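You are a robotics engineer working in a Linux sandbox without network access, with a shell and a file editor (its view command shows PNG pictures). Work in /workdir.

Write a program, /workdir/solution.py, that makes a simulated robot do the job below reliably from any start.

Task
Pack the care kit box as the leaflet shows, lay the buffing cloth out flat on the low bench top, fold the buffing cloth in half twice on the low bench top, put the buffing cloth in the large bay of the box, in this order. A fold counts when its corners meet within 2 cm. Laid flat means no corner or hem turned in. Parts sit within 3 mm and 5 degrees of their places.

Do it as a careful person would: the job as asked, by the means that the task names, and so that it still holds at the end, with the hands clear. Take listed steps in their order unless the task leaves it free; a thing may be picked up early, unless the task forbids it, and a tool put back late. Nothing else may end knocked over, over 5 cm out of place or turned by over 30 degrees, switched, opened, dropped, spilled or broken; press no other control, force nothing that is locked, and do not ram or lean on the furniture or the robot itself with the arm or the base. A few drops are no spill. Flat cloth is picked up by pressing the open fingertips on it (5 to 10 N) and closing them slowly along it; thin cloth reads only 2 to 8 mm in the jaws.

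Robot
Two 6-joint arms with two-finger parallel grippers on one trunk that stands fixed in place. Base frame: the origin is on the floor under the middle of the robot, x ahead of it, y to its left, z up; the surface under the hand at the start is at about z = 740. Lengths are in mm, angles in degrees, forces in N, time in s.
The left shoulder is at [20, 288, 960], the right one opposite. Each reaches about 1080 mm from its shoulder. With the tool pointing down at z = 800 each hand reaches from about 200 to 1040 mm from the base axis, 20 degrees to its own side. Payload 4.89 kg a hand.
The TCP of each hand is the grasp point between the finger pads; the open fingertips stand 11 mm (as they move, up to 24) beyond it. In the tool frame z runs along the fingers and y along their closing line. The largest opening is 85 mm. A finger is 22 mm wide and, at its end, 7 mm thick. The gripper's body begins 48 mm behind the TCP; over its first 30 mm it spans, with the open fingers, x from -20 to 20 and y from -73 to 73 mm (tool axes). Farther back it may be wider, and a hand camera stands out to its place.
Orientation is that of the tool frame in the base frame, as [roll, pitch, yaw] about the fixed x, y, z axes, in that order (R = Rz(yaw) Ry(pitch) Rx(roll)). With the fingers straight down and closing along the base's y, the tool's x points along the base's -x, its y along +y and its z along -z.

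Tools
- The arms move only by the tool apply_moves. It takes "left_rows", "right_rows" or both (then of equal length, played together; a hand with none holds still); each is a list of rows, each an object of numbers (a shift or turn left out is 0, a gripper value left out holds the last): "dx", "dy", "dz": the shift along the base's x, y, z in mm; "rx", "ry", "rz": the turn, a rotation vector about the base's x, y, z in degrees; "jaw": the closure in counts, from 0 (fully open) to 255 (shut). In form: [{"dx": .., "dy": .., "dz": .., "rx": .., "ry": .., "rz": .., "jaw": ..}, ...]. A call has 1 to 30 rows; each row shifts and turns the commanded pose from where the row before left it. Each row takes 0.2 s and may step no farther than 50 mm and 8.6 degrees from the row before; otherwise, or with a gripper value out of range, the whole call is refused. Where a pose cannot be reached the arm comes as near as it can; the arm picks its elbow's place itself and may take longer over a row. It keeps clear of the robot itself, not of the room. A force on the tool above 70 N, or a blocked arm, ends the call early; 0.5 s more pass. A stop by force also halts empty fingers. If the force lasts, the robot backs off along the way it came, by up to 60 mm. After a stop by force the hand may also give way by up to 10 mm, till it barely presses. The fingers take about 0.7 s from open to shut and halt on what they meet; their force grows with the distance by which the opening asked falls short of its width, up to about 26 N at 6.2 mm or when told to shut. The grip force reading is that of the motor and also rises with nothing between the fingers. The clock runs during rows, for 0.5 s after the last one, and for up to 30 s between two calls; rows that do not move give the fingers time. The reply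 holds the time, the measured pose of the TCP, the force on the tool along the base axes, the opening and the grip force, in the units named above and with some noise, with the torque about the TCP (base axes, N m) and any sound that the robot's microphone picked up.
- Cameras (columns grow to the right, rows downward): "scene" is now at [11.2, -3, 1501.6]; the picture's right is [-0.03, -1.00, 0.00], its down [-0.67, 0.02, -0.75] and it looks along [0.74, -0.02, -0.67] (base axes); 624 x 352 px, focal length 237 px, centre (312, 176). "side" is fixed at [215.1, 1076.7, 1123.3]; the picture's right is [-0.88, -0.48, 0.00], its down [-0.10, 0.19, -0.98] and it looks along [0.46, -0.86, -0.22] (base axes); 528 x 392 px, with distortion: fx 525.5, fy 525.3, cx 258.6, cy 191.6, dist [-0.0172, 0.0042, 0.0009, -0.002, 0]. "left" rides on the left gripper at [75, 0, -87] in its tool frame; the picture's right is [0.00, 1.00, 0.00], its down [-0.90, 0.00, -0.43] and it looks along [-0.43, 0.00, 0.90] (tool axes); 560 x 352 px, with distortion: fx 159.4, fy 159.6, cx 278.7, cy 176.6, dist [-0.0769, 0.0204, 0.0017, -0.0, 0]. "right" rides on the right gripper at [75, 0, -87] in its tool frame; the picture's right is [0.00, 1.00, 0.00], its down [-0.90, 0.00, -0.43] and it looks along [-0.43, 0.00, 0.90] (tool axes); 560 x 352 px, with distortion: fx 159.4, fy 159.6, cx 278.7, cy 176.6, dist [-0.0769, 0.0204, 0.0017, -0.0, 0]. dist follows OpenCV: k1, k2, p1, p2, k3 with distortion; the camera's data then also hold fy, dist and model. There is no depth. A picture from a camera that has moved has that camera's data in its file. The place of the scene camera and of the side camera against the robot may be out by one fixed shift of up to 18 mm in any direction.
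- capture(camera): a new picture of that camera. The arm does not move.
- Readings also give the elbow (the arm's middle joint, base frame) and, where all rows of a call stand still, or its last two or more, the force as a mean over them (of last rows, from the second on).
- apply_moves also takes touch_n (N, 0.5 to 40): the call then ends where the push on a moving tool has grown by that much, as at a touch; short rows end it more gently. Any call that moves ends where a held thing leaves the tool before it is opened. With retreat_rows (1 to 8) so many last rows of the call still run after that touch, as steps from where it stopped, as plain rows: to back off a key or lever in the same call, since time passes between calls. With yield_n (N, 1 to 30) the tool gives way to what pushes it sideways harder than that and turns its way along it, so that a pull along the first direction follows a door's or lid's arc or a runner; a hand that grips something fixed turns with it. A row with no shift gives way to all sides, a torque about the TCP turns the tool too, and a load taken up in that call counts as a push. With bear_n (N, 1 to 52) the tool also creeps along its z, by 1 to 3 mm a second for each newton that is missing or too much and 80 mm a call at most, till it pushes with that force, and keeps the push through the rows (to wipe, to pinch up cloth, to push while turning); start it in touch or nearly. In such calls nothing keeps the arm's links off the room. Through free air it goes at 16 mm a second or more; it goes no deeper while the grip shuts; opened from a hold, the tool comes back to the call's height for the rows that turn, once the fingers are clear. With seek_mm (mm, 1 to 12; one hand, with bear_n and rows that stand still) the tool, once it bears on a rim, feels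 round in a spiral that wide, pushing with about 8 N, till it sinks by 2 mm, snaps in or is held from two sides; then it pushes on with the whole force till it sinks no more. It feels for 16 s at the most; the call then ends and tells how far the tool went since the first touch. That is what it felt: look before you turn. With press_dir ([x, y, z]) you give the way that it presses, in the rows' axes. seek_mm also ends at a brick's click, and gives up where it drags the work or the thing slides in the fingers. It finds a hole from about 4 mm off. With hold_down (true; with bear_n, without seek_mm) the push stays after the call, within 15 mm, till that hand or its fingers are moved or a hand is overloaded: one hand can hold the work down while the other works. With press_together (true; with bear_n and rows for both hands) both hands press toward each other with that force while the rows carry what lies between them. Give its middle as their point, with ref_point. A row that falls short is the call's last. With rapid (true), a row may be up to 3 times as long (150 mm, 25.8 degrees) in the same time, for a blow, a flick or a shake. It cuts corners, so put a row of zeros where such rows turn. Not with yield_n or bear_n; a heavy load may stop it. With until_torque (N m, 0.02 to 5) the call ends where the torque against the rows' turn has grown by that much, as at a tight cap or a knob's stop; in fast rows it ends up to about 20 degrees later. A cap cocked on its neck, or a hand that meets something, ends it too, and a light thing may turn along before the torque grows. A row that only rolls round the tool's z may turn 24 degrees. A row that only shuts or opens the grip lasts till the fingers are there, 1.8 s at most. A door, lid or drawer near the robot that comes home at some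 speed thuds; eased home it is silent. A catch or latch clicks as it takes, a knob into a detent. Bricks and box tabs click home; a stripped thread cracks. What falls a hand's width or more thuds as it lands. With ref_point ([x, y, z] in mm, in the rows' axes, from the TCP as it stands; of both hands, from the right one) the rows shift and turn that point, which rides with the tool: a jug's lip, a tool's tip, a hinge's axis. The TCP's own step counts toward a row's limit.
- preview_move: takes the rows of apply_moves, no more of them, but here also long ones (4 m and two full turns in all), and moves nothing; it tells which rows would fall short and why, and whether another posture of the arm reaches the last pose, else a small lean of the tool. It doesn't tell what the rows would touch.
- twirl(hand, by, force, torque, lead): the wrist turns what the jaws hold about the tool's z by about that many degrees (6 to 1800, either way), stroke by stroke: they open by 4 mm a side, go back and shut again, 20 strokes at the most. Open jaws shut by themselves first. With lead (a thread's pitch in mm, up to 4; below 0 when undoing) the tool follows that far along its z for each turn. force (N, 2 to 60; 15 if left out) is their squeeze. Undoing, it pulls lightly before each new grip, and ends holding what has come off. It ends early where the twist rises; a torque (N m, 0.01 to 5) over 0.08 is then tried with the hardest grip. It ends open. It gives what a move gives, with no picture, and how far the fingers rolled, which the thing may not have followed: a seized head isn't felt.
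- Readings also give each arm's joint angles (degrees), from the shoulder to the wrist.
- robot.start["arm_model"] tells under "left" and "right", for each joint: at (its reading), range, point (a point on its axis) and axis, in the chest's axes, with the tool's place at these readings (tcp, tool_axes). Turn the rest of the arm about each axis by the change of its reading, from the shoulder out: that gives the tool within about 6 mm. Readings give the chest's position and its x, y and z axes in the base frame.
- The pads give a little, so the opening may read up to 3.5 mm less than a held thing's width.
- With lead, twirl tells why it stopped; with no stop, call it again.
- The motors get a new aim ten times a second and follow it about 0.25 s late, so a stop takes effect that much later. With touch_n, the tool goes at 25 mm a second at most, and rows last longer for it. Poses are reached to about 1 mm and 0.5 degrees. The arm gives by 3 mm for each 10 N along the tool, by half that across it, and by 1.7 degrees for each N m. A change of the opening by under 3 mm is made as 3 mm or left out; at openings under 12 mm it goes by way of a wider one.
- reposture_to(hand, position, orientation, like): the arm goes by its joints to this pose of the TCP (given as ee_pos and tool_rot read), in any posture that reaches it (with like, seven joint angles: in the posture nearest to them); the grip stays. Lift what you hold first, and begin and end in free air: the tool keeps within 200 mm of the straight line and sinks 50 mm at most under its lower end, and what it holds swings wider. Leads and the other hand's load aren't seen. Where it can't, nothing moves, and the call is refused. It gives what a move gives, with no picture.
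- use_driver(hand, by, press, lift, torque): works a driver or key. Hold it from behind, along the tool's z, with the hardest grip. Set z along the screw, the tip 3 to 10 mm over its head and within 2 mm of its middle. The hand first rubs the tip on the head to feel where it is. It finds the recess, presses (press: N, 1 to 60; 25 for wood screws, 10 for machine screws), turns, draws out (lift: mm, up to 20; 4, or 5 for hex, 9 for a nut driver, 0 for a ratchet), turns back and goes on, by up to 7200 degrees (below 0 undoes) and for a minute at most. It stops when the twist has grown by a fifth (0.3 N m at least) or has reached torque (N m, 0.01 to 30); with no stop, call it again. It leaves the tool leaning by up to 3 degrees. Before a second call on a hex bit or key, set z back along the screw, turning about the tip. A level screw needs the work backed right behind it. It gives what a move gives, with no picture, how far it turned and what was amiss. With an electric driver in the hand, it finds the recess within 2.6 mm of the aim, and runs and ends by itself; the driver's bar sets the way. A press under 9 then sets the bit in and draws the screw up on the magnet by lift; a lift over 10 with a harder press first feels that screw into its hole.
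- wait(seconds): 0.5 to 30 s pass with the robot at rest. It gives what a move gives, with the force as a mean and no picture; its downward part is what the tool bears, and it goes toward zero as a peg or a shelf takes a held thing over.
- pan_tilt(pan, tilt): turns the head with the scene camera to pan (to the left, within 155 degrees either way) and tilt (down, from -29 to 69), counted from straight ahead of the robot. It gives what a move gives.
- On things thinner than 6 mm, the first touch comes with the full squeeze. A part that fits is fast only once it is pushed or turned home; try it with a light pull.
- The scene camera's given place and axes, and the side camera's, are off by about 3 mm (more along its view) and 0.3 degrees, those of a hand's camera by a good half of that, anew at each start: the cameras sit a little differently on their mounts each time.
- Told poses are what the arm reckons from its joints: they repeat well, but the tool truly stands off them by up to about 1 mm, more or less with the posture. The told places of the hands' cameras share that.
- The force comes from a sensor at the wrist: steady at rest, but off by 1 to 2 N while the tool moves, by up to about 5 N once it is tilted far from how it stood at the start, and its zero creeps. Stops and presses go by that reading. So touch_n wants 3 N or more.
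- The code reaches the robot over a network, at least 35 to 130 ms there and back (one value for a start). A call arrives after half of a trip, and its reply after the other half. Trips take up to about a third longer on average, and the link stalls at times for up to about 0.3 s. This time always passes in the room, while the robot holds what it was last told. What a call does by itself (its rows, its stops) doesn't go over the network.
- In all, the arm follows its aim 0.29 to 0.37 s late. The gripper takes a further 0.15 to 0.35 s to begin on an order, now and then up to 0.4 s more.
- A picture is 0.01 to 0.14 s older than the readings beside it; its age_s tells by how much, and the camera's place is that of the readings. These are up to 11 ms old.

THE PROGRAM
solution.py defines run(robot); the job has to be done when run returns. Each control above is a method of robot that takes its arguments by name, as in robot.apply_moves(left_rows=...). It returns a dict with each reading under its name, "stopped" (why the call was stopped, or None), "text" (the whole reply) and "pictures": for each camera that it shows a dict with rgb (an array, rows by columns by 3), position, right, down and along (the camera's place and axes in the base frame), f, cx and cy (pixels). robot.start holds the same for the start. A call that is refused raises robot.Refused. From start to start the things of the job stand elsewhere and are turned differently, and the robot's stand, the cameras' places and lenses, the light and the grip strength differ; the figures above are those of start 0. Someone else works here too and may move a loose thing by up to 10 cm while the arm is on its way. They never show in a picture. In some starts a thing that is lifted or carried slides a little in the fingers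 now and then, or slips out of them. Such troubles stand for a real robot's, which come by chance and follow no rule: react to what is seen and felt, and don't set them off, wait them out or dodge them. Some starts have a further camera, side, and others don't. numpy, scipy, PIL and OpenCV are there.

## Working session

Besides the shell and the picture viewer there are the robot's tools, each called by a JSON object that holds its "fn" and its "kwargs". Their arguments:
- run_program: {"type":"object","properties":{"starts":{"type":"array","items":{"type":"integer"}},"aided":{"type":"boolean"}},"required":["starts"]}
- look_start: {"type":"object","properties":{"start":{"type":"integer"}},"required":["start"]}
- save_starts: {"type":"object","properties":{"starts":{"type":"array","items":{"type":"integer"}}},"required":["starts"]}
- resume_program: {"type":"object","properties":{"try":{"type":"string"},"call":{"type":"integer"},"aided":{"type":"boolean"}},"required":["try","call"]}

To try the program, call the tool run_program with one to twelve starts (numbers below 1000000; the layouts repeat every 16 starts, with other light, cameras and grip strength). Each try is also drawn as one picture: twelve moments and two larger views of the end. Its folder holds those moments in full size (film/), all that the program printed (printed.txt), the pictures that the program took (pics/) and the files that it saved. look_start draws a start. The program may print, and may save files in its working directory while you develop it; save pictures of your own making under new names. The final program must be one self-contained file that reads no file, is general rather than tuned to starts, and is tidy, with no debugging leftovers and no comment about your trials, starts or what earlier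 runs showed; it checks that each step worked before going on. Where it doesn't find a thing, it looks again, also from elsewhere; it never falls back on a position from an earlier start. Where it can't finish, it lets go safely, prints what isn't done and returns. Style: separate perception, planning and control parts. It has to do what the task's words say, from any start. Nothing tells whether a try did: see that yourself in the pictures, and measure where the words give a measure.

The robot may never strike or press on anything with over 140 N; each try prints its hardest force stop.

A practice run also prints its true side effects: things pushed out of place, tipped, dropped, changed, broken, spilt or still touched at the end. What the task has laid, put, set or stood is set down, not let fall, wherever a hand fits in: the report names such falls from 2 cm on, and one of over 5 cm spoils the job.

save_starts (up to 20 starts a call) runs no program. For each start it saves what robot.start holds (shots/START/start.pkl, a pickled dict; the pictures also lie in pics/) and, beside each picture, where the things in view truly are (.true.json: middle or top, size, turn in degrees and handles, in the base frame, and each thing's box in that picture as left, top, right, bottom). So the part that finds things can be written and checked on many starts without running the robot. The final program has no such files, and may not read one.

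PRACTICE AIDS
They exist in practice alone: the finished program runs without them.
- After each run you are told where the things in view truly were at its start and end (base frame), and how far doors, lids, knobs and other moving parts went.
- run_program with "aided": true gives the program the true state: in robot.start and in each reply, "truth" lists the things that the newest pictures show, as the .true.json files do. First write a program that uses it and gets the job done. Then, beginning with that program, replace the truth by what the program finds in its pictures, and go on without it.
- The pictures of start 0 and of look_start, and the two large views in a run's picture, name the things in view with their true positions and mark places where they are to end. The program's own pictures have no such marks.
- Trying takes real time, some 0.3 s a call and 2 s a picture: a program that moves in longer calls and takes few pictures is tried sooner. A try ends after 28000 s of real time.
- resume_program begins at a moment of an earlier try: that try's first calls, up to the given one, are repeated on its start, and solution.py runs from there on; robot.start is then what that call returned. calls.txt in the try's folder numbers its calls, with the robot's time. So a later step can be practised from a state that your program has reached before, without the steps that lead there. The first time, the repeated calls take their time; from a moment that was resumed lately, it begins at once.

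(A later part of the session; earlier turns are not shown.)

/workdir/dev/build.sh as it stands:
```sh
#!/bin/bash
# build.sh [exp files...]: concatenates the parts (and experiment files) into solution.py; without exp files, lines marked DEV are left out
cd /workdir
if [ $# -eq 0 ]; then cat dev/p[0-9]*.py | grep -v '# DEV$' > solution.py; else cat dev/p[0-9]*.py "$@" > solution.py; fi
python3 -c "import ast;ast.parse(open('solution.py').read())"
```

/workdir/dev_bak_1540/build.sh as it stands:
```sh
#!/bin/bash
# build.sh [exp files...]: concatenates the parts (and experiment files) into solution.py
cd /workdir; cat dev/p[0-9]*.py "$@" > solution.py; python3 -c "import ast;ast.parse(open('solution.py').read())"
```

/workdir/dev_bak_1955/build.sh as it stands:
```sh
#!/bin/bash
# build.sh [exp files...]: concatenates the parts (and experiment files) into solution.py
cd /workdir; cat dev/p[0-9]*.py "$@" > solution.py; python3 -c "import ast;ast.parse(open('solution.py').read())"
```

```bash
cd /workdir; cat dev/p44_pack.py
```

```text
# ======================================================================================
# Control: packing the rigid parts
# ======================================================================================
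TRIES = ((0, 0), (0, 0), (0, 0.7), (0, -0.7), (0, 0), (0.7, 0), (-0.7, 0))      # offsets from a seat as seen
JIGGLE = ((1, 0), (0, 1), (-1, 0), (-1, 0), (0, -1), (0, -1), (1, 0), (1, 0), (0, 1), (-1, 0))


class Packer:
    """The left hand slides the box; the right one fetches the parts and fits them in."""

    def __init__(self, body, eyes, scene):
        self.body, self.eyes, self.scene = body, eyes, scene
        self.held = None        # the pose of the carried part in the frame of the tool that holds it

    def slide_box(self, y):
        """Slides the box to this y near the front edge, its small bay toward the robot."""
        goal = box_goal(self.scene, y)
        self.eyes.park("right")
        for _ in range(6):
            self.eyes.find_box("left")
            if is_at_work(self.scene, y):
                self.eyes.park("left")
                return
            tools = plan_box_drag(self.body.arms["left"], self.scene, goal)
            self.eyes.travel("left", way_in(tools[0], self.scene.skyline(tools[0].p, tools[0].p, 250) + 85)[0], jaw=BOX_OPENING)
            self.body.move("left", tools[0].raised(25))
            if not self.body.touch("left", tools[0], 8) and 6 < self.body.set_jaw("left", 0) < 12:
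                if not self.body.follow({"left": tools[1:]}, step=22):
                    self.scene.put_box(goal)
            self.body.set_jaw("left", BOX_OPENING)
            self.body.follow({"left": [self.body.pose("left").raised(70)]})
        raise Failed("the box could not be moved to its working place")

    def pack(self, part):
        may_fit, trouble, offsets = True, None, itertools.cycle(TRIES)
        for _ in range(20):
            try:
                views = self.eyes.locate(part)
                kind, pick = plan_move(self.body.arms["right"], self.scene, part, may_fit)
                self.take(part, pick, views)
                may_fit = True
                if kind == "hand over":
                    self.hand_over(part, pick.hold)
                    self.put_aside("left", part)
                    self.eyes.park("left")
                elif kind == "set":
                    self.set_down("right", part, pick.goal)
                elif not self.fit_in(part, pick.goal, offsets):
                    raise Failed(f"the {part.name} would not go in")
                elif self.press_home(part):
                    self.scene.places[part] = self.scene.seat(part)
                    self.scene.packed.append(part)
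                    return
                else:
                    may_fit = False
                    self.eyes.find_box("right")
            except Failed as failure:
                trouble = failure
                self.recover(part)
        raise Failed(f"the {part.name} is not in its place ({trouble})")

    def recover(self, part):
        """Empties the hands and makes sure of the box."""
        if self.held is not None and self.body.holds("right"):
            with contextlib.suppress(Failed):
                self.put_aside("right", part)
        for hand in HANDS:
            self.body.let_go(hand)
        self.held = None
        self.eyes.park("left")
        self.eyes.find_box("right")
        if not is_at_work(self.scene, PACKING_Y, 2.5):
            self.slide_box(PACKING_Y)

    def take(self, part, pick, views):
        """Grips a part, after a last look from over it."""
        planned = self.scene.places[part]
        above, near, _ = way_in(pick.tool, CLEAR_Z)
        self.eyes.travel("right", above, jaw=pick.opening)
        self.body.move("right", near.raised(min(35, above.p[2] - near.p[2])))
        view = self.eyes.view("right")
        if any(self.scene.has_gone(p, [view]) for p in PARTS if p in self.scene.places and norm(self.scene.places[p].p - planned.p) < 120):
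            raise Failed(f"the {part.name} or a neighbour has moved")
        pose = fit_edges(part, views + [view], planned, (2, 2, 2, 3, 3, 3), self.scene.solids(without=part)).pose
        tool = pose @ planned.inverse() @ pick.tool
        self.body.move("right", tool.backed(APPROACH))
        if self.body.touch("right", tool, 6) and norm(self.body.pose("right").p - tool.p) > 3:
            self.body.follow({"right": [tool.backed(APPROACH)]})
            raise Failed(f"the hand met something at the {part.name}")
        if not -3.6 < self.body.set_jaw("right", 0) - pick.hold.width < 2.5:
            raise Failed(f"the {part.name} is not in the fingers")
        held = self.body.pose("right").inverse() @ tool @ pick.hold.tool.inverse()
        self.held = Pose(held.p + (pick.hold.tool.inverse().p - held.p) * Y, held.R)
        del self.scene.places[part]

    def hanging(self, hand):
        return self.body.pose(hand) @ self.held

    def carry(self, hand, part, goal):
        """Carries the part, low over the things on the bench, till it hangs in this pose."""
        self.body.move(hand, self.body.plumb(hand, -15), step=15)
        start, load = self.body.aims[hand], self.held.to_world(part.skin)
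        self.body.move(hand, *plan_carry(self.body.arms[hand], self.scene, self.body.joints(hand), start, goal @ self.held.inverse(), load), step=35)

    def check_hold(self, hand, part, view, may_swivel=True):
        """Notes how the part sits in the fingers, where it may have slid."""
        if not self.body.holds(hand):
            raise Failed(f"the {part.name} slipped from the fingers")
        tool = self.body.pose(hand)
        fit = fit_edges(part, [view], tool @ self.held, (1.5, 1.5, 0.15, 0.15, 0.15, 0.4), (), tool.R)
        if may_swivel:
            slid = best_fit(part, [view], tool @ self.held, (4, 0.5, 5, 0.3, 6, 0.3), (), tool.R)
            fit = slid if slid.count > 1.3 * fit.count + 3 else fit
        self.held = tool.inverse() @ fit.pose

    def set_down(self, hand, part, goal):
        self.carry(hand, part, goal.raised(25))
        self.check_hold(hand, part, self.eyes.view(hand))
        tool = goal @ self.held.inverse()
        self.body.move(hand, tool.raised(8))
        self.body.touch(hand, tool.raised(-8), 4)
        self.scene.places[part] = self.hanging(hand)
        self.release(hand)

    def put_aside(self, hand, part):
        hold = Hold(self.held.inverse(), self.body.opening(hand), 0)
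        goal = placing(self.body.arms[hand], self.scene, part, hold, standing_spots(self.scene, part))
        if goal is None:
            raise Failed(f"there is no room for the {part.name}")
        self.set_down(hand, part, goal)

    def release(self, hand):
        self.held = None
        self.body.set_jaw(hand, self.body.opening(hand) + 11)
        self.body.move(hand, *way_in(self.body.pose(hand), CLEAR_Z)[1::-1])

    def hand_over(self, part, hold):
        """Passes a slab from the right hand to the left, which then holds it by its upper edge."""
        pose, taking = plan_handover(self.scene, part, hold)
        self.carry("right", part, pose)
        self.check_hold("right", part, self.eyes.view("right"))
        tool = self.hanging("right") @ taking.tool
        self.eyes.travel("left", tool.backed(80), jaw=taking.width + 30)
        self.body.move("left", tool.backed(30))
        if self.body.touch("left", tool, 8) or not self.body.is_at("left", tool) or abs(self.body.set_jaw("left", 0) - taking.width) > 3.6:
            raise Failed(f"the left hand missed the {part.name}")
        self.body.set_jaw("right", hold.width + 20)
        self.body.move("right", self.body.pose("right").backed(70))
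        self.eyes.park("right")
        self.held = taking.tool.inverse()
        if taking.tool.R[2, 2] > 0:
            self.held = self.held @ Pose(np.zeros(3), turn(180 * X))

    def sight(self, part):
        """From one picture: the pose of the part in the hand, and its seat."""
        view = self.eyes.view("right")
        self.check_hold("right", part, view, may_swivel=part not in WELLS)
        hanging = [(part, self.hanging("right"))]
        box = self.scene.places[BOX]
        if not (self.scene.refit_box([view], box, hanging) or self.scene.find_box([view], around(box.p, 130), hanging)):
            raise Failed("the box is out of sight")
        return self.hanging("right"), self.scene.seat(part)

    def line_up(self, part, stance, height):
        """Brings the part in the hand to a pose (given against its seat), but this much higher, as nearly as the arm can."""
        for _ in range(4):
            hanging, seat = self.sight(part)
            wanted = (seat @ stance).raised(height)
            miss = np.abs(wanted.p - hanging.p)
            if miss[:2].max() < 0.6 and miss[2] < 1.5 and (part in WELLS or np.abs(turn_of(wanted.R @ hanging.R.T)).max() < 0.35):
                return
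            tool = wanted @ self.held.inverse()
            if miss[:2].max() > 8:
                self.body.move("right", self.body.plumb("right", hanging.p[2] - wanted.p[2] - 20), tool.raised(20), step=20)
            if miss.max() > 3:
                self.body.move("right", tool, step=20)
            else:
                self.body.nudge("right", tool)

    def fit_in(self, part, goal, offsets):
        """Lowers a part into its seat and lets go; tells whether it went in. If not, it is still in the hand."""
        depth = RACK.depth if part in WELLS else BOX.depth
        stance, gripped = self.scene.seat(part).inverse() @ goal, self.held
        self.carry("right", part, goal.raised(depth + 25))
        self.sight(part)
        for along, across in itertools.islice(offsets, 3):
            if norm(turn_of(self.held.R @ gripped.R.T)) > 5:
                return False
            self.line_up(part, stance.shifted(vec(along, across, 0)), depth + (5 if part is RACK else 8))
            hover = self.body.pose("right").p[2]
            if self.enter_well(part) if part in WELLS else self.enter_box(part):
                self.scene.places[part] = self.scene.seat(part)
                self.release("right")
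                return True
            swivelled = self.above(part) < depth - 8        # with one end on the rim and the other one deep in
            self.body.move("right", self.body.plumb("right", self.body.pose("right").p[2] - hover), step=10)
            if swivelled:
                return False
        return False

    def above(self, part):
        return self.hanging("right").p[2] - self.scene.seat(part).p[2]

    def descend(self, part, height, force):
        """Lowers the part in the hand to this height over its seat; tells whether it met something."""
        return self.body.touch("right", self.body.plumb("right", self.above(part) - height), force, step=4)

    def jiggle(self, sinking):
        self.body.send({"right": [{"dx": dx, "dy": dy, "dz": -sinking / len(JIGGLE)} for dx, dy in JIGGLE] + [{}]})

    def bottom(self, part, depth):
        """Lowers a part that has entered its seat as far as the fingers can follow; returns how far it fell short."""
        tips = self.body.pose("right").to_world([(x, 0, fingertip(self.body.opening("right"))) for x in (-11, 11)])[:, 2].min()
        room = tips - (self.scene.seat(part).p[2] - part.height / 2 + depth) - 2
        lowest = -1.5 if part is DIVIDER else max(self.above(part) - room, -1.5)
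        if self.above(part) > max(lowest, 0) + 1:
            self.descend(part, lowest, 6)
        return self.above(part) - max(lowest, 0)

    def enter_box(self, part):
        """A slab swivels in the fingers before a rim is felt, so it always goes in with a jiggle."""
        self.descend(part, BOX.depth - 1.2, 3)
        self.jiggle(1.5)
        self.jiggle(2.0)
        return self.bottom(part, BOX.depth) < 5

    def enter_well(self, part):
        if self.descend(part, RACK.depth - 8, 3):
            rim = self.above(part)
            if rim > RACK.depth + 1.5:      # it has slid down in the fingers, so it was not lined up as it seemed
                self.held = self.body.pose("right").inverse() @ self.hanging("right").raised(RACK.depth - 1 - rim)
                return False
            self.jiggle(1.5)
            if self.descend(part, rim - 8, 4) and self.above(part) > rim - 3:
                self.body.send({"right": [{}, {}]}, bear_n=7, seek_mm=3, press_dir=[0, 0, -1])
            if self.above(part) > max(rim - 5, RACK.depth - 6):
                return False
        self.bottom(part, RACK.depth)
        return True

    def press_home(self, part):
        """Presses a part down with the shut fingers; tells whether its top is as low as it should be, and it looks right."""
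        seat = self.scene.seat(part)
        top = seat.to_world((RACK_BRIDGE if part is RACK else 0, 0, part.height / 2))
        tool = tool_down(top + fingertip(0) * Z, min((-90, 90), key=lambda yaw: abs(yaw - bearing(-self.body.pose("right").R[:, 0]))))
        self.eyes.travel("right", Pose(at_height(tool.p, CLEAR_Z + 15), tool.R), jaw=0)
        view = self.eyes.view("right")
        self.scene.refit_box([view], self.scene.places[BOX], [(part, seat)])
        if norm(self.scene.seat(part).p - seat.p) > 8 or colour_match(part, [view], self.scene.seat(part), self.scene.solids(without=part)) < 0:
            return False
        tool = tool.shifted(self.scene.seat(part).p - seat.p)
        self.body.move("right", tool.raised(18))
        met = self.body.touch("right", tool.raised(-6), 7, step=4)
        height = self.body.pose("right").p[2] - tool.p[2]
        self.body.move("right", self.body.plumb("right", self.body.pose("right").p[2] - CLEAR_Z))
        return met and -4.5 < height < 2
```

```bash
cd /workdir; cat dev/p12_find.py dev/p14_fit.py dev/p30_kin.py
```

```text
# ======================================================================================
# Perception: finding a rigid thing by its colours
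# ======================================================================================
PALETTE = {     # tones (see View.tones) from shaded to fully lit; the spreads of redness and blueness about them
    "amber": (((-1.1, 0.3, -0.45), (-0.7, 0.38, -0.65), (-0.45, 0.28, -0.7), (-0.25, 0.19, -0.45)), (0.06, 0.15)),
    "green": (((-1.15, -0.2, -0.42), (-0.75, -0.22, -0.3), (-0.35, -0.2, -0.15)), (0.17, 0.13)),
    "white": (((-0.6, 0.0, -0.03), (-0.1, -0.02, -0.01), (0.15, -0.03, 0.01)), (0.035, 0.045)),
    "black": (((-1.9, 0.05, -0.02), (-1.2, -0.04, 0.08), (-0.75, -0.07, 0.09)), (0.05, 0.06)),
    "yellow": (((-0.75, 0.05, -0.27), (-0.3, 0.05, -0.34), (0.0, 0.0, -0.18)), (0.04, 0.13)),
    "metal": (((-1.1, -0.04, 0.01), (-0.4, -0.01, 0.01), (-0.1, -0.03, 0.03)), (0.04, 0.05)),
    "lid": (((-0.45, -0.04, 0.06), (-0.15, -0.06, 0.075), (0.2, -0.055, 0.035)), (0.02, 0.025)),
    "beech": (((-1.15, 0.44, -0.3), (-0.5, 0.34, -0.25), (-0.2, 0.21, -0.18)), (0.05, 0.05)),
    "tan": (((-0.75, 0.22, -0.18), (-0.4, 0.18, -0.23), (0.0, 0.07, -0.19)), (0.045, 0.05)),
    "red": (((-1.5, 0.68, -0.12), (-0.9, 0.62, -0.09), (-0.55, 0.6, -0.1)), (0.08, 0.05)),
    "cherry": (((-1.6, 0.47, -0.33), (-0.95, 0.41, -0.29), (-0.3, 0.25, -0.21), (-0.05, 0.15, -0.18)), (0.04, 0.04)),
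    "walnut": (((-1.6, 0.26, -0.12), (-0.75, 0.2, -0.09), (-0.3, 0.14, -0.06)), (0.04, 0.035)),
    "well": (((-2.1, 0.26, -0.09), (-1.3, 0.17, -0.05), (-0.8, 0.11, -0.02)), (0.06, 0.05)),
}


def likeness(view, colour):
    """For each pixel, how much likelier its tone is for this colour than for the picture at large (logarithm)."""
    if "commonness" not in view.cache:
        cell, low = vec(0.15, 0.025, 0.025), vec(-2.6, -1.0, -1.2)
        index = np.clip(((view.tones - low) / cell).astype(int), 0, (22, 79, 63))
        counts = np.zeros((23, 80, 64))
        np.add.at(counts, tuple(index[view.clear].T), 1 / view.clear.sum() / cell.prod())
        view.cache["commonness"] = ndimage.gaussian_filter(counts, 1.0)[tuple(np.moveaxis(index, -1, 0))] + 0.15
    if colour not in view.cache:
        curve, spread = map(np.array, PALETTE[colour])
        nearest = np.stack([np.interp(view.tones[..., 0], curve[:, 0], column) for column in curve.T], axis=-1)
        misfit = (((view.tones - nearest) / vec(0.13, *spread)) ** 2).sum(axis=-1)
        density = (1 + misfit / 8) ** -5.5 / (5.6 * spread.prod() * (np.ptp(curve[:, 0]) + 0.3))
        ratio = np.log(0.15 + np.minimum(density / view.cache["commonness"], 12))
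        burnt_out = (view.rgb.min(axis=-1) > 243) & (curve[-1, 0] > 0.1)
        view.cache[colour] = np.where(view.clear & ~burnt_out, ratio, 0).astype(np.float32)
    return view.cache[colour]


def colour_scores(shape, views, positions, rotations, samples):
    """How well the views bear out each of these poses."""
    picked = np.random.default_rng(0).permutation(len(shape.skin))[:samples]
    points = positions[:, None] + shape.skin[picked] @ rotations.transpose(0, 2, 1)
    normals = shape.normals[picked] @ rotations.transpose(0, 2, 1)
    scores = np.zeros(len(positions))
    for view in views:
        sight = view.camera.p - points
        facing = np.maximum((sight * normals).sum(axis=-1) / np.linalg.norm(sight, axis=-1), 0)
        pixels = view.project(points)
        for colour in set(shape.colours[picked]):
            of_it = shape.colours[picked] == colour
            scores += (facing[:, of_it] * view.lookup(likeness(view, colour), pixels[:, of_it])).sum(axis=1)
    return scores / len(picked)


def lowest_z(shape, positions, rotations):
    """The height of the lowest point, for one pose or many."""
    up = np.abs(rotations[..., 2, :])
    if isinstance(shape, Slab):
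        return positions[..., 2] - up @ shape.half
    return positions[..., 2] - up[..., 2] * shape.height / 2 - np.hypot(up[..., 0], up[..., 1]) * shape.radius


def resting_ways(shape):
    """Rotations in which a thing may rest, roughly."""
    if isinstance(shape, Turned):
        return np.array([np.eye(3), turn(180 * X)] + [turn(yaw * Z) @ turn(90 * X) for yaw in range(0, 360, 24)])
    return np.array([turn(yaw * Z) @ turn(roll * X) for roll in (0, 90) for yaw in range(0, 360 if shape.wells else 180, 6)])


def likely_spots(shape, views, region, count):
    """The spots on the bench, within region, near which the views agree on all of the thing's colours."""
    grid, total = bench_grid(region, 5), 0
    for colour, share in zip(*np.unique(shape.colours, return_counts=True)):
        levels = []
        for height in np.arange(8, shape.height + 18, 9):
            pixels = [view.project(grid + height * Z) for view in views]
            levels.append(sum(view.lookup(likeness(view, colour), p) for view, p in zip(views, pixels)))
        near = ndimage.maximum_filter(np.max(levels, axis=0), max(round(min(shape.size[0], shape.height) / 8), 1))
        total = total + math.sqrt(share) * ndimage.gaussian_filter(near, 1.0)
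    peaks = total >= ndimage.rank_filter(total, -count // 25, size=7)
    return grid[peaks][np.argsort(-total[peaks])[:count]]


def climb(shape, positions, rotations, judge):
    """Improves each pose by random trials in ever smaller steps; these are long along a long thing."""
    random, trials, count = np.random.default_rng(1), 40, len(positions)
    lever = np.maximum(np.roll(shape.size, 1), np.roll(shape.size, 2)) / 2
    stretch = vec(max(shape.size[0] / shape.height, 1), 1, 1)
    for step in (7, 6, 5, 5, 4, 3, 2.2, 1.6, 1.1, 0.8, 0.5):
        change = random.normal(size=(count, trials, 6)) * step * (random.random((count, trials, 6)) < 0.5)
        change[:, 0] = 0
        turns = Rotation.from_rotvec((change[..., 3:] / lever).reshape(-1, 3)).as_matrix().reshape(count, trials, 3, 3)
        moved, turned = positions[:, None] + change[..., :3] * stretch @ rotations.transpose(0, 2, 1), rotations[:, None] @ turns
        scores = judge(moved.reshape(-1, 3), turned.reshape(-1, 3, 3), 250).reshape(count, trials)
        best = np.arange(count), scores.argmax(axis=1)
        positions, rotations = moved[best], turned[best]
    return positions, rotations


def leaders(positions, rotations, scores, count):
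    """The numbers of the best poses that differ from one another."""
    scores, picked = scores.copy(), []
    while len(picked) < count and np.isfinite(scores.max()):
        picked.append(scores.argmax())
        apart = np.linalg.norm(positions - positions[picked[-1]], axis=1)
        scores[(np.einsum("kij,ij->k", rotations, rotations[picked[-1]]) > 2.5) & (apart < 15)] = -np.inf
        scores[apart < 30] -= 0.02 * abs(np.nanmax(scores))
    return picked


def search(shape, views, region, others=()):
    """The poses of a thing within region that fit the views' colours best and keep out of the others (shape, pose)."""
    def judge(positions, rotations, samples):
        gap = lowest_z(shape, positions, rotations) - BENCH_Z
        penalty = 0.02 * (np.maximum(-2 - gap, 0) + np.maximum(gap - 16, 0))
        for other, pose in others:
            penalty += 0.05 * np.maximum(shape.size.min() / 3 - other.distance(pose.to_local(positions)), 0)
        return colour_scores(shape, views, positions, rotations, samples) - len(views) * penalty

    spots, ways = likely_spots(shape, views, region, 250 if isinstance(shape, Slab) else 1000), resting_ways(shape)
    rest = 6 - lowest_z(shape, np.zeros(3), ways)
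    positions = (spots[:, None] + rest[:, None] * Z).reshape(-1, 3)
    rotations = np.tile(ways, (len(spots), 1, 1))
    scores = np.concatenate([judge(positions[i:i + 3000], rotations[i:i + 3000], 70) for i in range(0, len(positions), 3000)])
    first = leaders(positions, rotations, scores, 12)
    positions, rotations = climb(shape, positions[first], rotations[first], judge)
    scores = judge(positions, rotations, 1500)
    return [Pose(positions[i], rotations[i]) for i in leaders(positions, rotations, scores, 4) if scores[i] >= scores.max() - 0.3 * abs(scores.max())]


def settled(shape, pose):
    """The pose tipped onto the side that is most nearly level."""
    sides = [Z, Y if isinstance(shape, Slab) else unit(pose.R[2] * (1, 1, 0))]
    up = max((sign * pose.R @ side for side in sides for sign in (1, -1)), key=lambda direction: direction[2])
    return Pose(pose.p, turn(unit(np.cross(up, Z)) * angle_between(up, Z)) @ pose.R)


def unhidden(view, points, solids):
    """Which points none of the solids (shape, pose) hides from the camera. The points lie on the first of them."""
    sight = view.camera.p - points
    sight /= np.linalg.norm(sight, axis=-1, keepdims=True)
    along = points[:, None] + sight[:, None] * np.r_[1.5, 3, np.arange(6, 130, 5)][:, None]
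    free = np.ones(len(points), bool)
    for number, (shape, pose) in enumerate(solids):
        free &= shape.distance(pose.to_local(along)).min(axis=1) > (2.0 if number else -0.25)
    return free


def colour_match(shape, views, pose, others=(), unseen=-2.0):
    """The mean likeness of the surface that the views show: over 0 where the thing is there, down to -1.9."""
    picked = np.random.default_rng(0).permutation(len(shape.skin))[:800]
    points, normals, colours = pose.to_world(shape.skin[picked]), shape.normals[picked] @ pose.R.T, shape.colours[picked]
    total, shown = 0.0, 0.0
    for view in views:
        sight = view.camera.p - points
        facing = np.maximum((sight * normals).sum(axis=1) / np.linalg.norm(sight, axis=1), 0)
        facing *= view.sees(points) & unhidden(view, points, [(shape, pose), *others])
        shown += facing.sum()
        for colour in set(colours):
            total += facing[colours == colour] @ view.lookup(likeness(view, colour), view.project(points[colours == colour]))
    return float(total / shown) if shown > 0.06 * len(picked) else unseen


def find_dark_rectangle(views, size, z, region):
    """The level pose of a rectangle of this size, at height z within region, that is darker inside than outside."""
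    step, (low, high) = 2.0, np.array(region, float)
    middle, radius = (low + high) / 2, norm(high - low) / 2 + norm(size) / 2
    grid = bench_grid((middle - radius, middle + radius), step, z)
    slopes, counts = np.zeros((2, *grid.shape[:2]), np.float32), 1e-3
    for view in views:
        seen = ndimage.binary_erosion(view.sees(grid), iterations=3)
        light = ndimage.gaussian_filter(view.sample(view.tones[..., 0] + view.tones[..., 2], view.project(grid)), 0.8)
        slopes += np.tanh(np.array(np.gradient(light)) / 0.06) * seen
        counts = counts + seen
    slopes /= counts
    best, centre, cells = (-np.inf, None), (np.array(grid.shape[:2]) - 1) / 2, np.rint(vec(*size) / step).astype(int)
    for yaw in np.arange(0, 180, 1.5):
        R = turn(yaw * Z)
        warp, sides = cv2.getRotationMatrix2D(tuple(centre), -yaw, 1), []
        for axis in (0, 1):
            slope = cv2.warpAffine(np.tensordot(R[:2, axis], slopes, 1).astype(np.float32), warp, grid.shape[:2])
            line = ndimage.uniform_filter1d(slope, cells[1 - axis], axis=1 - axis)
            sides += [sign * np.roll(line, -sign * (cells[axis] // 2), axis) for sign in (1, -1)]
        score = np.sqrt(np.clip(sides, 0, None) + 0.02).sum(axis=0)
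        for cell in np.argwhere(score >= max(score.max(), best[0])):
            p = at_height(middle + R[:2, :2] @ (cell - centre) * step, z)
            if (p[:2] > low).all() and (p[:2] < high).all():
                best = (score.max(), Pose(p, R))
    return best[1]


def slot_darkness(views, box):
    """How much darker than the rim beside them the box's slots are, if it lies this way round."""
    points = box.to_world([[(side * (BOX.bay[0] / 2 + 1.5), SLOTS_Y + along, BOX.half[2]) for along in (-11, -2, 2, 11)] for side in (1, -1)])
    drops = [light @ (1, -1, -1, 1) for view in views
             for light, seen in zip(view.sample(view.tones[..., 0], view.project(points)), view.sees(points)) if seen.all()]
    return float(np.mean(drops)) / 2 if drops else 0.0


def benchness(view):
    """For each pixel: 1 where it has the bench top's colour, falling to 0 where it hasn't."""
    light, red, blue = np.moveaxis(view.tones, -1, 0)
    return np.exp(-(np.minimum(light + 0.15, 0) / 0.45) ** 2 - (red / 0.16) ** 2 - (blue / 0.2) ** 2).astype(np.float32)


def find_front_edge(views):
    """The x of the bench's front edge, from views that look down on it from over the bench; None if they don't show it."""
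    eye = np.mean([view.camera.p for view in views], axis=0)
    grid, rises, counts = bench_grid(((400, eye[1] - 220), (eye[0], eye[1] + 120)), 0.5)[:, ::16], 0, 0
    for view in views:
        seen = ndimage.binary_erosion(view.sees(grid), np.ones((25, 1)))
        rises = rises + (seen * ndimage.gaussian_filter1d(view.sample(benchness(view), view.project(grid)), 6, axis=0, order=1)).sum(axis=1)
        counts = counts + seen.sum(axis=1)
    steps = 15 * rises / (counts + 10)
    return float(grid[steps.argmax(), 0, 0]) if steps.max() > 0.5 else None


# ======================================================================================
# Perception: fitting a rigid thing's edges to the pictures
# ======================================================================================
@dataclass
class Fit:
    pose: Pose
    support: float      # share of the edges in view that the pictures bear out
    count: int          # pieces of edge that they bear out
    change: np.ndarray  # from the guess


def edge_offsets(view, pixels, normals, reach):
    """For pieces of edge: how far along its normal the picture's edge lies (pixels), and how strong that is."""
    steps = np.arange(-reach - 3, reach + 3.1, 0.5)
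    lines = pixels[:, :, None] + steps[:, None] * normals[:, None, None]
    profile = view.sample(view.rgb, lines.reshape(-1, len(steps), 2)).reshape(*lines.shape[:3], 3).mean(axis=1)
    slope = ndimage.gaussian_filter1d(profile, 1.2, axis=1, order=1) * 2
    grey = slope.mean(axis=-1)
    strength = np.sqrt(grey ** 2 + 2 * ((slope - grey[..., None]) ** 2).sum(axis=-1))
    left, middle, right = strength[:, :-2], strength[:, 1:-1], strength[:, 2:]
    peaks = (middle > left) & (middle >= right) & (np.abs(steps[1:-1]) <= reach)
    merit = np.where(peaks, np.sqrt(middle) * np.exp(-(steps[1:-1] / reach) ** 2), 0)
    best = np.arange(len(pixels)), merit.argmax(axis=1)
    between = 0.5 * (left[best] - right[best]) / np.minimum(left[best] - 2 * middle[best] + right[best], -1e-6)
    return steps[1:-1][best[1]] + 0.5 * np.clip(between, -1, 1), np.where(merit[best] > 0, middle[best], 0)


def edge_equations(view, shape, pose, others, reach):
    """Offsets of the thing's edges in a view, their weights, and how they change with a small shift and turn of it."""
    pieces = pose.to_world(shape.edges(pose.to_local(view.camera.p)))
    pieces = pieces[view.sees(pieces).all(axis=1)]
    pieces = pieces[unhidden(view, pieces[:, 1], [(shape, pose), *others])]
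    pixels = view.project(pieces)
    along = pixels[:, 2] - pixels[:, 0]
    length = np.linalg.norm(along, axis=1)
    usable = (length > 1.0) & ((pixels[:, 1] > 4) & (pixels[:, 1] < view.size - 5)).all(axis=1)
    if not usable.any():
        return np.zeros(0), np.zeros(0), np.zeros((0, 2, 3))
    points, pixels, normals = pieces[usable, 1], pixels[usable], (along[usable] / length[usable, None])[:, ::-1] * (1, -1)
    offsets, strength = edge_offsets(view, pixels, normals, reach)
    rate = ((view.project(points[:, None] + 0.1 * np.eye(3)) - pixels[:, 1:2]) * normals[:, None]).sum(axis=-1) / 0.1
    return offsets, strength ** 2 / (strength ** 2 + 16), np.stack([rate, np.radians(np.cross(points - pose.p, rate))], axis=1)


def settle(equations, slack, start):
    """The change, from start on, with which the edges lie best on those in the pictures; and the pieces that then do.
    Equations(change, reach) gives their offsets, their weights, and how the offsets go with the change."""
    change, prior = np.array(start, float), vec(*slack) ** -2.0
    for reach in (4, 3, 2.5, 2, 1.5, 1.5, 1.5):
        offsets, weights, rates = map(np.concatenate, zip(*equations(change, reach)))
        step = np.zeros(len(change))
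        for _ in range(4):
            weighted = rates.T * weights / (1 + ((offsets - rates @ step) / (0.3 * reach)) ** 2) ** 2 / 0.5 ** 2
            step = np.linalg.solve(weighted @ rates + np.diag(prior), weighted @ offsets - prior * change)
        change += step
    return change, (np.abs(offsets) < 0.7) & (weights > 0.4)


def fit_edges(shape, views, guess, slack, others=(), axes=np.eye(3), start=np.zeros(6)):
    """Moves a guessed pose till the thing's edges lie on those in the views.
    Slack tells how far off the guess may be, in mm along and degrees about the axes."""
    changed = lambda change: Pose(guess.p + axes @ change[:3], turn(axes @ change[3:]) @ guess.R)

    def equations(change, reach):
        for view in views:
            offsets, weights, rates = edge_equations(view, shape, changed(change), others, reach)
            yield offsets, weights, (rates @ axes).reshape(-1, 6)

    change, borne = settle(equations, slack, start)
    return Fit(changed(change), float(borne.sum() / max(len(borne), 1)), int(borne.sum()), change)


def best_fit(shape, views, guess, slack, others=(), axes=np.eye(3)):
    """Like fit_edges, but also begun to either side of the best fit so far, along or about each axis with much slack."""
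    best = fit_edges(shape, views, guess, slack, others, axes)
    for jump in np.diag(slack)[vec(*slack) >= 3]:
        fits = [fit_edges(shape, views, guess, slack, others, axes, best.change + sign * jump) for sign in (1, -1)]
        best = max(best, *fits, key=lambda fit: fit.count * fit.support)
    return best


def fit_mount(views, guess):
    """How a hand's camera sits against its told place, from several views of the empty box; None if they don't show it."""
    mount = lambda change: Pose(change[:3], turn(change[3:6]))

    def equations(change, reach):
        box = Pose(guess.p + at_height(change[6:8], 0), turn(change[8] * Z) @ guess.R)
        for view in views:
            view.remount(mount(change))
            offsets, weights, rates = edge_equations(view, BOX, box, (), reach)
            shifts, turns = rates[:, 0], rates[:, 1]
            about_camera = turns + np.radians(np.cross(box.p - view.camera.p, shifts))
            yield offsets, weights, np.c_[-shifts @ view.camera.R, -about_camera @ view.camera.R, shifts[:, :2], turns[:, 2]]

    change, borne = np.zeros(9), np.zeros(1)
    for along, x, y in itertools.product((0, 4, -4), (0, 5, -5), (0, 5, -5)):
        if borne.mean() < 0.9:
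            fit = settle(equations, (2, 2, 3, 0.3, 0.3, 0.3, 5, 5, 2), (0, 0, along, 0, 0, 0, x, y, 0))
            change, borne = max((change, borne), fit, key=lambda fit: fit[1].mean())
    return mount(change) if borne.sum() > 300 and borne.mean() > 0.8 else None

class Kinematics:
    """One arm's joints, from the model that the robot gives at the start."""
    ACTIVE = [0, 1, 3, 4, 5, 6]
    MARGIN = vec(5, 5, 14, 5, 5, 4)

    def __init__(self, start, hand):
        model = start["arm_model"][hand]
        chest = Pose(vec(*start["chest position"]), np.array(start["chest axes"], float).T)
        pick = lambda key: np.array(model[key], float)[self.ACTIVE]
        self.rest, self.range = pick("at"), pick("range")
        self.points = chest.to_world(pick("point"))
        self.axes = np.array([chest.R @ unit(a) for a in pick("axis")])
        axes = Rotation.from_matrix(np.array(model["tool_axes"], float).T).as_matrix()
        self.tool = chest @ Pose(vec(*model["tcp"]), axes)
        self.base = self.points[0]

    def forward(self, joints):
        """The tool's pose, and a point on and the direction of each joint's axis."""
        link, points, axes = Pose(np.zeros(3), np.eye(3)), [], []
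        for point, axis, angle in zip(self.points, self.axes, joints - self.rest):
            points.append(link.to_world(point))
            axes.append(link.R @ axis)
            R = turn(axis * angle)
            link = link @ Pose(point - R @ point, R)
        return link @ self.tool, np.array(points), np.array(axes)

    def solve(self, pose):
        """Joint angles for a tool pose, in the arm's usual posture, or None if it is out of reach."""
        joints = self.rest.copy()
        joints[0] += self.axes[0, 2] * wrap(bearing(pose.p - self.base) - bearing(self.tool.p - self.base))
        for _ in range(40):
            now, points, axes = self.forward(joints)
            swing = np.cross(now.R[:, 2], pose.R[:, 2])
            swing = unit(swing) * math.radians(angle_between(now.R[:, 2], pose.R[:, 2]))
            error = np.r_[pose.p - now.p, 300 * swing]
            if norm(error) < 0.3:
                roll = turn_of(pose.R @ now.R.T) @ axes[5]
                joints[5] = wrap(joints[5] + roll)
                inside = (joints >= self.range[:, 0] + self.MARGIN) & (joints <= self.range[:, 1] - self.MARGIN)
                return joints if inside.all() and 15 < joints[4] < 165 else None
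            across = axes[:5] - np.outer(axes[:5] @ now.R[:, 2], now.R[:, 2])
            jacobian = np.hstack([np.cross(axes[:5], now.p - points[:5]), 300 * across]).T
            step = np.degrees(np.linalg.solve(jacobian.T @ jacobian + 25 * np.eye(5), jacobian.T @ error))
            joints[:5] += step * min(1.0, 20 / max(np.abs(step).max(), 1e-9))
            joints[2] = max(joints[2], 3.0)
        return None

    def reaches(self, *poses):
        return all(self.solve(pose) is not None for pose in poses)
```

```bash
cd /workdir; cat dev/p32_plan.py; dev/build.sh; python3 - <<'EOF'
import ast,re,collections
src=open('/workdir/solution.py').read(); t=ast.parse(src)
names=set()
for n in ast.walk(t):
    if isinstance(n,(ast.FunctionDef,ast.ClassDef)): names.add(n.name)
    if isinstance(n,ast.Name) and isinstance(n.ctx,ast.Store): names.add(n.id)
    if isinstance(n,ast.Attribute) and isinstance(n.ctx,ast.Store): names.add(n.attr)
    if isinstance(n,ast.arg): names.add(n.arg)
    if isinstance(n,ast.alias): names.add(n.asname or n.name)
for k in sorted(names):
    if len(re.findall(r'\b'+re.escape(k)+r'\b',src))<2: print('once:',k)
# unused args / locals per function
for f in ast.walk(t):
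    if isinstance(f,ast.FunctionDef):
        loads={n.id for n in ast.walk(f) if isinstance(n,ast.Name) and isinstance(n.ctx,ast.Load)}
        st={n.id for n in ast.walk(f) if isinstance(n,ast.Name) and isinstance(n.ctx,ast.Store)}|{a.arg for a in f.args.args}
        u=st-loads-{'_','self'}
        if u: print(f.name,u)
L=src.split('\n'); print(len(L), max(map(len,L)), sum(len(l)>140 for l in L), sum(len(l)>150 for l in L))
EOF
grep -n -i "truth\|debug\|DEV\|trial\|start [0-9]\|open(" solution.py
```

```text
# ======================================================================================
# Planning: where to look from, how to hold a part and where to set it down
# ======================================================================================
CLEAR_Z = 900.0         # a TCP this high passes over everything on the bench
APPROACH = 30.0         # the last stretch to and from a part runs along the fingers
BOX_OPENING = 36.0      # of the fingers that take the box by a wall
PACKING_Y = 90.0        # the box stands here to be packed,
ASIDE_Y = 305.0         # and here while the cloth is worked


def viewpoint(arm, now, eye, target, yaws=range(-180, 180, 30)):
    """A reachable tool pose that puts the hand's camera near eye, with target in the clear part of its picture."""
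    outward, options = unit(at_height(eye - arm.base, 0)), []
    for drawn_in, lean, yaw in itertools.product((0, 25, 50, 90, 140), (0, 10, 20, 30), yaws):
        R, place = tool_down(eye, yaw, lean * outward).R, eye - drawn_in * outward
        p = place - R @ CAMERA
        p[2] = max(p[2], CLEAR_Z - 10 + 55 * abs(R[2, 1]))
        x, y, z = (target - p) @ R - CAMERA
        ahead, aside = math.degrees(math.atan2(-x, z)), math.degrees(math.atan2(y, z))
        cost = drawn_in / 15 + lean / 10 + ((ahead - 3) / 14) ** 2 + (aside / 45) ** 2
        options.append((cost + norm(turn_of(R @ now.R.T)) / 70 + abs(yaw) / 200, Pose(p, R)))
    for _, pose in sorted(options, key=lambda option: option[0]):
        if arm.reaches(pose):
            return pose
    raise Failed("a place can't be looked at")


@dataclass(eq=False)
class Hold:
    """A way to hold a part."""
    tool: Pose          # in the part's frame
    width: float
    cost: float


def hold_at(point, pointing, closing, width, cost, inset=6.0):
    """The hold that has a point of the part between the pads, inset short of the fingertips."""
    R = frame_from(vec(*pointing), closing)
    return Hold(Pose(vec(*point) - (fingertip(width) - inset) * R[:, 2], R), width, cost)


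def slanted(degrees):
    return math.sin(math.radians(degrees)), 0, -math.cos(math.radians(degrees))


GRIP_LEVELS = {BOTTLE: (46, 54), TIN: (32,), APPLICATOR: (43,), CORK: (39, 45)}     # above the foot, from above
UPEND_LEVELS = {BOTTLE: (46, 36), TIN: (22,), APPLICATOR: (44,), CORK: (30, 38, 24)}


def round_holds(part, slants, levels):
    """Holds across a round part, the fingers slanting from its axis."""
    holds = []
    for (number, slant), (rank, level) in itertools.product(enumerate(slants), enumerate(levels)):
        z = level - part.height / 2
        radius = float(part.radius_at(z))
        insets = (6.0,) if abs(slant) < 45 else (radius - 3, radius - 7, radius - 9)
        holds += [hold_at((0, 0, z), slanted(slant), Y, 2 * radius, 0.3 * (number + rank + i), inset) for i, inset in enumerate(insets)]
    return holds


def top_holds(part, exact):
    """Holds on a standing part that leave its foot free; exact keeps to those that are good for fitting it in."""
    if part in WELLS:
        return round_holds(part, (0, 12, -12, 24, -24) if exact else (0, 12, -12, 24, -24, 36, -36), GRIP_LEVELS[part])
    offsets = (0, 14, -14) if exact else (0, 14, -14, 36, -36) + ((80, -80) if part is DIVIDER else ())
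    slants = (0,) if exact else (0, 12, -12, 24, -24)
    depths = (18, 12, 8) if part is DIVIDER else (14, 9)
    return [hold_at((offset, 0, part.half[2] - depth + 6), slanted(slant), side * Y, part.size[1], abs(offset) / 30 + 0.4 * rank)
            for offset in offsets for slant in slants for rank, depth in enumerate(depths) for side in (1, -1)]


def flat_holds(part):
    """Holds near one end of a slab that lies on its side, across its height."""
    return [hold_at((offset, part.half[1] * up - up * depth, 0), (0, -up, 0), side * Z, part.height, abs(abs(offset) - 62) / 30 + 0.5 * rank, 0)
            for offset in (62, -62, 80, -80, 40, -40) for rank, depth in enumerate((7.5, 6, 4.5)) for up in (1, -1) for side in (1, -1)]


def alike(part, pose):
    """The poses in which a part, turned about its z, fills the same room."""
    step = 10 if part in WELLS else 180 if part is DIVIDER else 360
    return [pose @ level_pose((0, 0, 0), spin) for spin in range(0, 360, step)]


def way_in(tool, height):
    """From over a place down to the tool pose there."""
    near = tool.backed(APPROACH)
    return [Pose(at_height(near.p, max(height, near.p[2])), tool.R), near, tool]


class Surroundings:
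    """What a hand has to keep off near one place."""

    def __init__(self, scene, middle, part):
        self.ground, self.things = scene.obstacles(middle, without=part)

    def room(self, tool, opening, more=()):
        """The least gap between the gripper and a thing, or -1 if it comes too near the ground."""
        gaps = []
        for points in (self.ground, np.concatenate([self.things, *more])):
            local = tool.to_local(points)
            local = local[(local[:, 2] < 36) & (np.abs(local[:, 1]) < 85) & (local[:, 0] > -55) & (local[:, 0] < 110)]
            gaps.append(gripper_distance(local, opening).min(initial=12.0))
        return float(gaps[1]) if gaps[0] > 0.8 else -1.0

    def is_open(self, tool, opening, own):
        """Whether the open gripper gets to a tool pose past everything, the part's own surface included."""
        near = tool.backed(APPROACH)
        poses = [tool.backed(d) for d in (0, 10, 20, 30)] + [near.raised(h) for h in (20, 40, 70)]
        return all(self.room(pose, opening, [own]) > 1.5 for pose in poses)


def can_work_at(arm, scene, tool):
    """Whether the arm gets down to a tool pose, with its wrist clear of the bench and the things on it."""
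    if not arm.reaches(*way_in(tool, CLEAR_Z)):
        return False
    wrists = [*arm.forward(arm.solve(tool))[1][3:5], tool.to_world(WRIST)]
    return all(p[0] < scene.front - 75 or p[2] > CLEAR_Z + 30 or p[2] > scene.skyline(p, p, 75) + 65 for p in wrists)


def awkwardness(tool):
    return angle_between(tool.R[:, 2], -Z) / 25 + abs(bearing(-tool.R[:, 0])) / 180


@dataclass
class Pick:
    hold: Hold
    tool: Pose
    opening: float
    goal: Pose = None       # where the part is to go


def picks(arm, scene, part, holds):
    """The reachable and free ways to take a part in one of these holds, the best first."""
    pose = scene.places[part]
    near, own = Surroundings(scene, pose.p, part), pose.to_world(part.skin)
    stances = alike(part, pose) if part in WELLS else [pose]
    options = [(hold.cost + awkwardness(tool), hold, tool) for hold in holds for tool in (s @ hold.tool for s in stances) if tool.R[2, 2] < -0.4]
    queue = [(cost, number, hold, tool, None) for number, (cost, hold, tool) in enumerate(options)]
    heapq.heapify(queue)
    while queue:
        cost, number, hold, tool, opening = heapq.heappop(queue)
        if opening is None:
            if near.room(tool, hold.width) > 1.5 and can_work_at(arm, scene, tool):
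                for spare in (20, 13, 8):
                    gap = min(near.room(tool, hold.width + spare), spare / 2)
                    if gap > 1.5:
                        heapq.heappush(queue, (cost + 12 / min(gap, 9), number + spare / 100, hold, tool, hold.width + spare))
        elif near.is_open(tool, opening, own):
            yield Pick(hold, tool, opening)


def placing(arm, scene, part, hold, goals, lifted=0.0):
    """The best of the goals (or a pose alike) to which the hand can bring a part in this hold, or None."""
    for goal in goals:
        near = Surroundings(scene, goal.p, part)
        stances = [s for s in alike(part, goal) if (s @ hold.tool).R[2, 2] < -0.3]
        for stance in sorted(stances, key=lambda s: placing_cost(s @ hold.tool, lifted)):
            tool = (stance @ hold.tool).raised(lifted)
            if near.room(tool, hold.width + 10) > 1.0 and arm.reaches(tool.raised(100)) and can_work_at(arm, scene, tool):
                return stance
    return None


def placing_cost(tool, into_rack):
    """Over the rack the fingers close across it, so that the camera looks along its wells."""
    return awkwardness(tool) + (3 * abs(tool.R[1, 1]) if into_rack else 0)


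def free_spots(scene, part, rotations):
    """Poses with these rotations in which a part has room around it on the bare bench, the handiest first."""
    handy = vec(scene.front + 70, -110, BENCH_Z)
    ground, things = scene.obstacles(handy, without=part, reach=450)
    taken = spatial.cKDTree(np.concatenate([ground[ground[:, 2] > BENCH_Z + 1], things])[:, :2])
    options = []
    for R in rotations:
        outline = part.skin[::25] @ R.T
        for spot in bench_grid(((scene.front + 30, -520), (scene.front + 290, 60)), 20).reshape(-1, 3):
            gap = min(taken.query((spot + outline)[:, :2])[0].min(), spot[0] + outline[:, 0].min() - scene.front + 15)
            if gap > 25:
                options.append((norm(spot - handy) + 4 * max(60 - gap, 0), Pose(spot - lowest_z(part, np.zeros(3), R) * Z, R)))
    return [pose for _, pose in sorted(options, key=lambda option: option[0])[:8]]


def standing_spots(scene, part):
    return free_spots(scene, part, [np.eye(3)] if part in WELLS else [turn(yaw * Z) for yaw in (90, 45, 135, 0)])


def plan_move(arm, scene, part, may_fit):
    """The next thing to do with a part, as ("fit" | "set" | "hand over", Pick): fit it in if it stands level,
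    else stand it up in a free spot, else lay it there in a way from which it can be stood up."""
    tilt, plans = tilt_of(scene.places[part]), []
    if may_fit and tilt < 3.5:
        plans.append(("fit", top_holds(part, True), lambda: [scene.seat(part)], 8.0))
    if tilt < 50:
        plans.append(("set", top_holds(part, False), lambda: standing_spots(scene, part), 0.0))
    elif part in WELLS:
        lying = [turn(yaw * Z) @ turn(90 * Y) for yaw in (0, 180)]
        plans.append(("set", round_holds(part, (-60, -68), UPEND_LEVELS[part]), lambda: standing_spots(scene, part), 0.0))
        plans.append(("set", round_holds(part, (90, -90, 75, -75, 105, -105, 120, 60), UPEND_LEVELS[part]), lambda: free_spots(scene, part, lying), 0.0))
    else:
        plans.append(("hand over", flat_holds(part), None, 0.0))
    for kind, holds, find_goals, lifted in plans:
        goals, tried = find_goals and find_goals(), {}
        for pick in picks(arm, scene, part, holds):
            if kind == "hand over":
                return kind, pick
            if pick.hold not in tried:
                tried[pick.hold] = placing(arm, scene, part, pick.hold, goals, lifted)
            pick.goal = tried[pick.hold]
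            if pick.goal is not None:
                return kind, pick
    raise Failed(f"there is no way to take hold of the {part.name}")


def plan_carry(arm, scene, joints, start, goal, load):
    """Tool poses that take a load (points in the tool frame) low over the things on the bench, the joints turning evenly."""
    last, shares = arm.solve(goal), np.linspace(0, 1, 7)
    poses = [start.toward(goal, share) for share in shares]
    if last is not None:
        poses[1:-1] = [Pose(pose.p, arm.forward(joints + share * (last - joints))[0].R) for pose, share in zip(poses[1:-1], shares[1:-1])]
    hang = max(-(np.concatenate([load, HAND_CORNERS]) @ pose.R[2]).min() for pose in poses)
    height, path = scene.skyline(start.p, goal.p) + 22 + hang, []
    for pose in poses:
        high, inward = pose.raised(max(height - pose.p[2], 0)), unit(at_height(arm.base - pose.p, 0))
        path.append(next(filter(arm.reaches, (high.shifted(way * inward) for way in range(0, 160, 15))), high))
    return path + [goal]


def plan_handover(scene, part, hold):
    """The part's pose in the air between the hands, and the left hand's hold on it. The hands meet in a V."""
    right = tool_down((scene.front + 130, -110, 845), 0, 45 * Y)
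    pose = right @ hold.tool.inverse()
    top = 1 if pose.R[1, 2] > 0 else -1
    offset = -math.copysign(min(120 - abs(hold.tool.p[0]), 60), hold.tool.p[0])
    closing = pose.R.T @ tool_down(pose.p, 0, -45 * Y).R[:, 1]
    return pose, hold_at((offset, 0, top * (part.half[2] - 10)), (0, 0, -top), closing, part.size[1], 0)


def box_goal(scene, y):
    """The box near the front edge, its small bay toward the robot."""
    return level_pose((scene.front + 160, y, BENCH_Z + BOX.half[2]), 90)


def is_at_work(scene, y, leeway=1.0):
    box = scene.places[BOX]
    return norm(box.p - box_goal(scene, y).p) < 15 * leeway and abs(wrap(bearing(box.R[:, 0]) - 90)) < 4 * leeway


def plan_box_drag(arm, scene, goal):
    """Tool poses that take the box by a wall and slide it to the goal, turning it where the bench is free."""
    box = scene.places[BOX]
    yaw, swing = bearing(box.R[:, 0]), wrap(bearing(goal.R[:, 0]) - bearing(box.R[:, 0]))
    path = [box]
    if abs(swing) > 12:
        spot = vec(scene.front + 170, 270, box.p[2])
        path += [level_pose(spot, yaw + share * swing) for share in np.linspace(0, 1, 2 + int(abs(swing) / 25))]
    path.append(goal)
    wall, depth = (BOX.half[:2] + vec(*BOX.bay) / 2) / 2, BOX.half[2] + 4
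    grips = [((side * wall[0], 0, depth), yaw) for side in (1, -1) for yaw in (90, -90)]
    grips += [((0, side * wall[1], depth), yaw) for side in ((-1,) if scene.packed else (-1, 1)) for yaw in (0, 180)]
    near, options = Surroundings(scene, box.p, None), []
    for point, yaw in grips:
        tools = [pose @ tool_down(point, yaw) for pose in path]
        joints = [arm.solve(tool) for tool in [tools[0].raised(70), *tools, tools[-1].raised(70)]]
        if all(j is not None for j in joints) and np.abs(np.diff([j[5] for j in joints])).max() < 90:
            pull = unit(path[1].p - box.p) @ unit(at_height(tools[0].p - box.p, 0))
            cramped = near.room(tools[0], BOX_OPENING) < 4
            options.append((max(abs(j[5]) for j in joints) / 180 - pull + 5 * cramped, tools))
    if not options:
        raise Failed("the box can't be reached")
    return min(options, key=lambda option: option[0])[1]
once: __bool__
once: __matmul__
once: on_level
once: optimize
edges {'eye'}
2514 153 18 4
470:    """Improves each pose by random trials in ever smaller steps; these are long along a long thing."""
471:    random, trials, count = np.random.default_rng(1), 40, len(positions)
475:        change = random.normal(size=(count, trials, 6)) * step * (random.random((count, trials, 6)) < 0.5)
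477:        turns = Rotation.from_rotvec((change[..., 3:] / lever).reshape(-1, 3)).as_matrix().reshape(count, trials, 3, 3)
479:        scores = judge(moved.reshape(-1, 3), turned.reshape(-1, 3, 3), 250).reshape(count, trials)
1176:    def is_open(self, tool, opening, own):
1219:        elif near.is_open(tool, opening, own):
```

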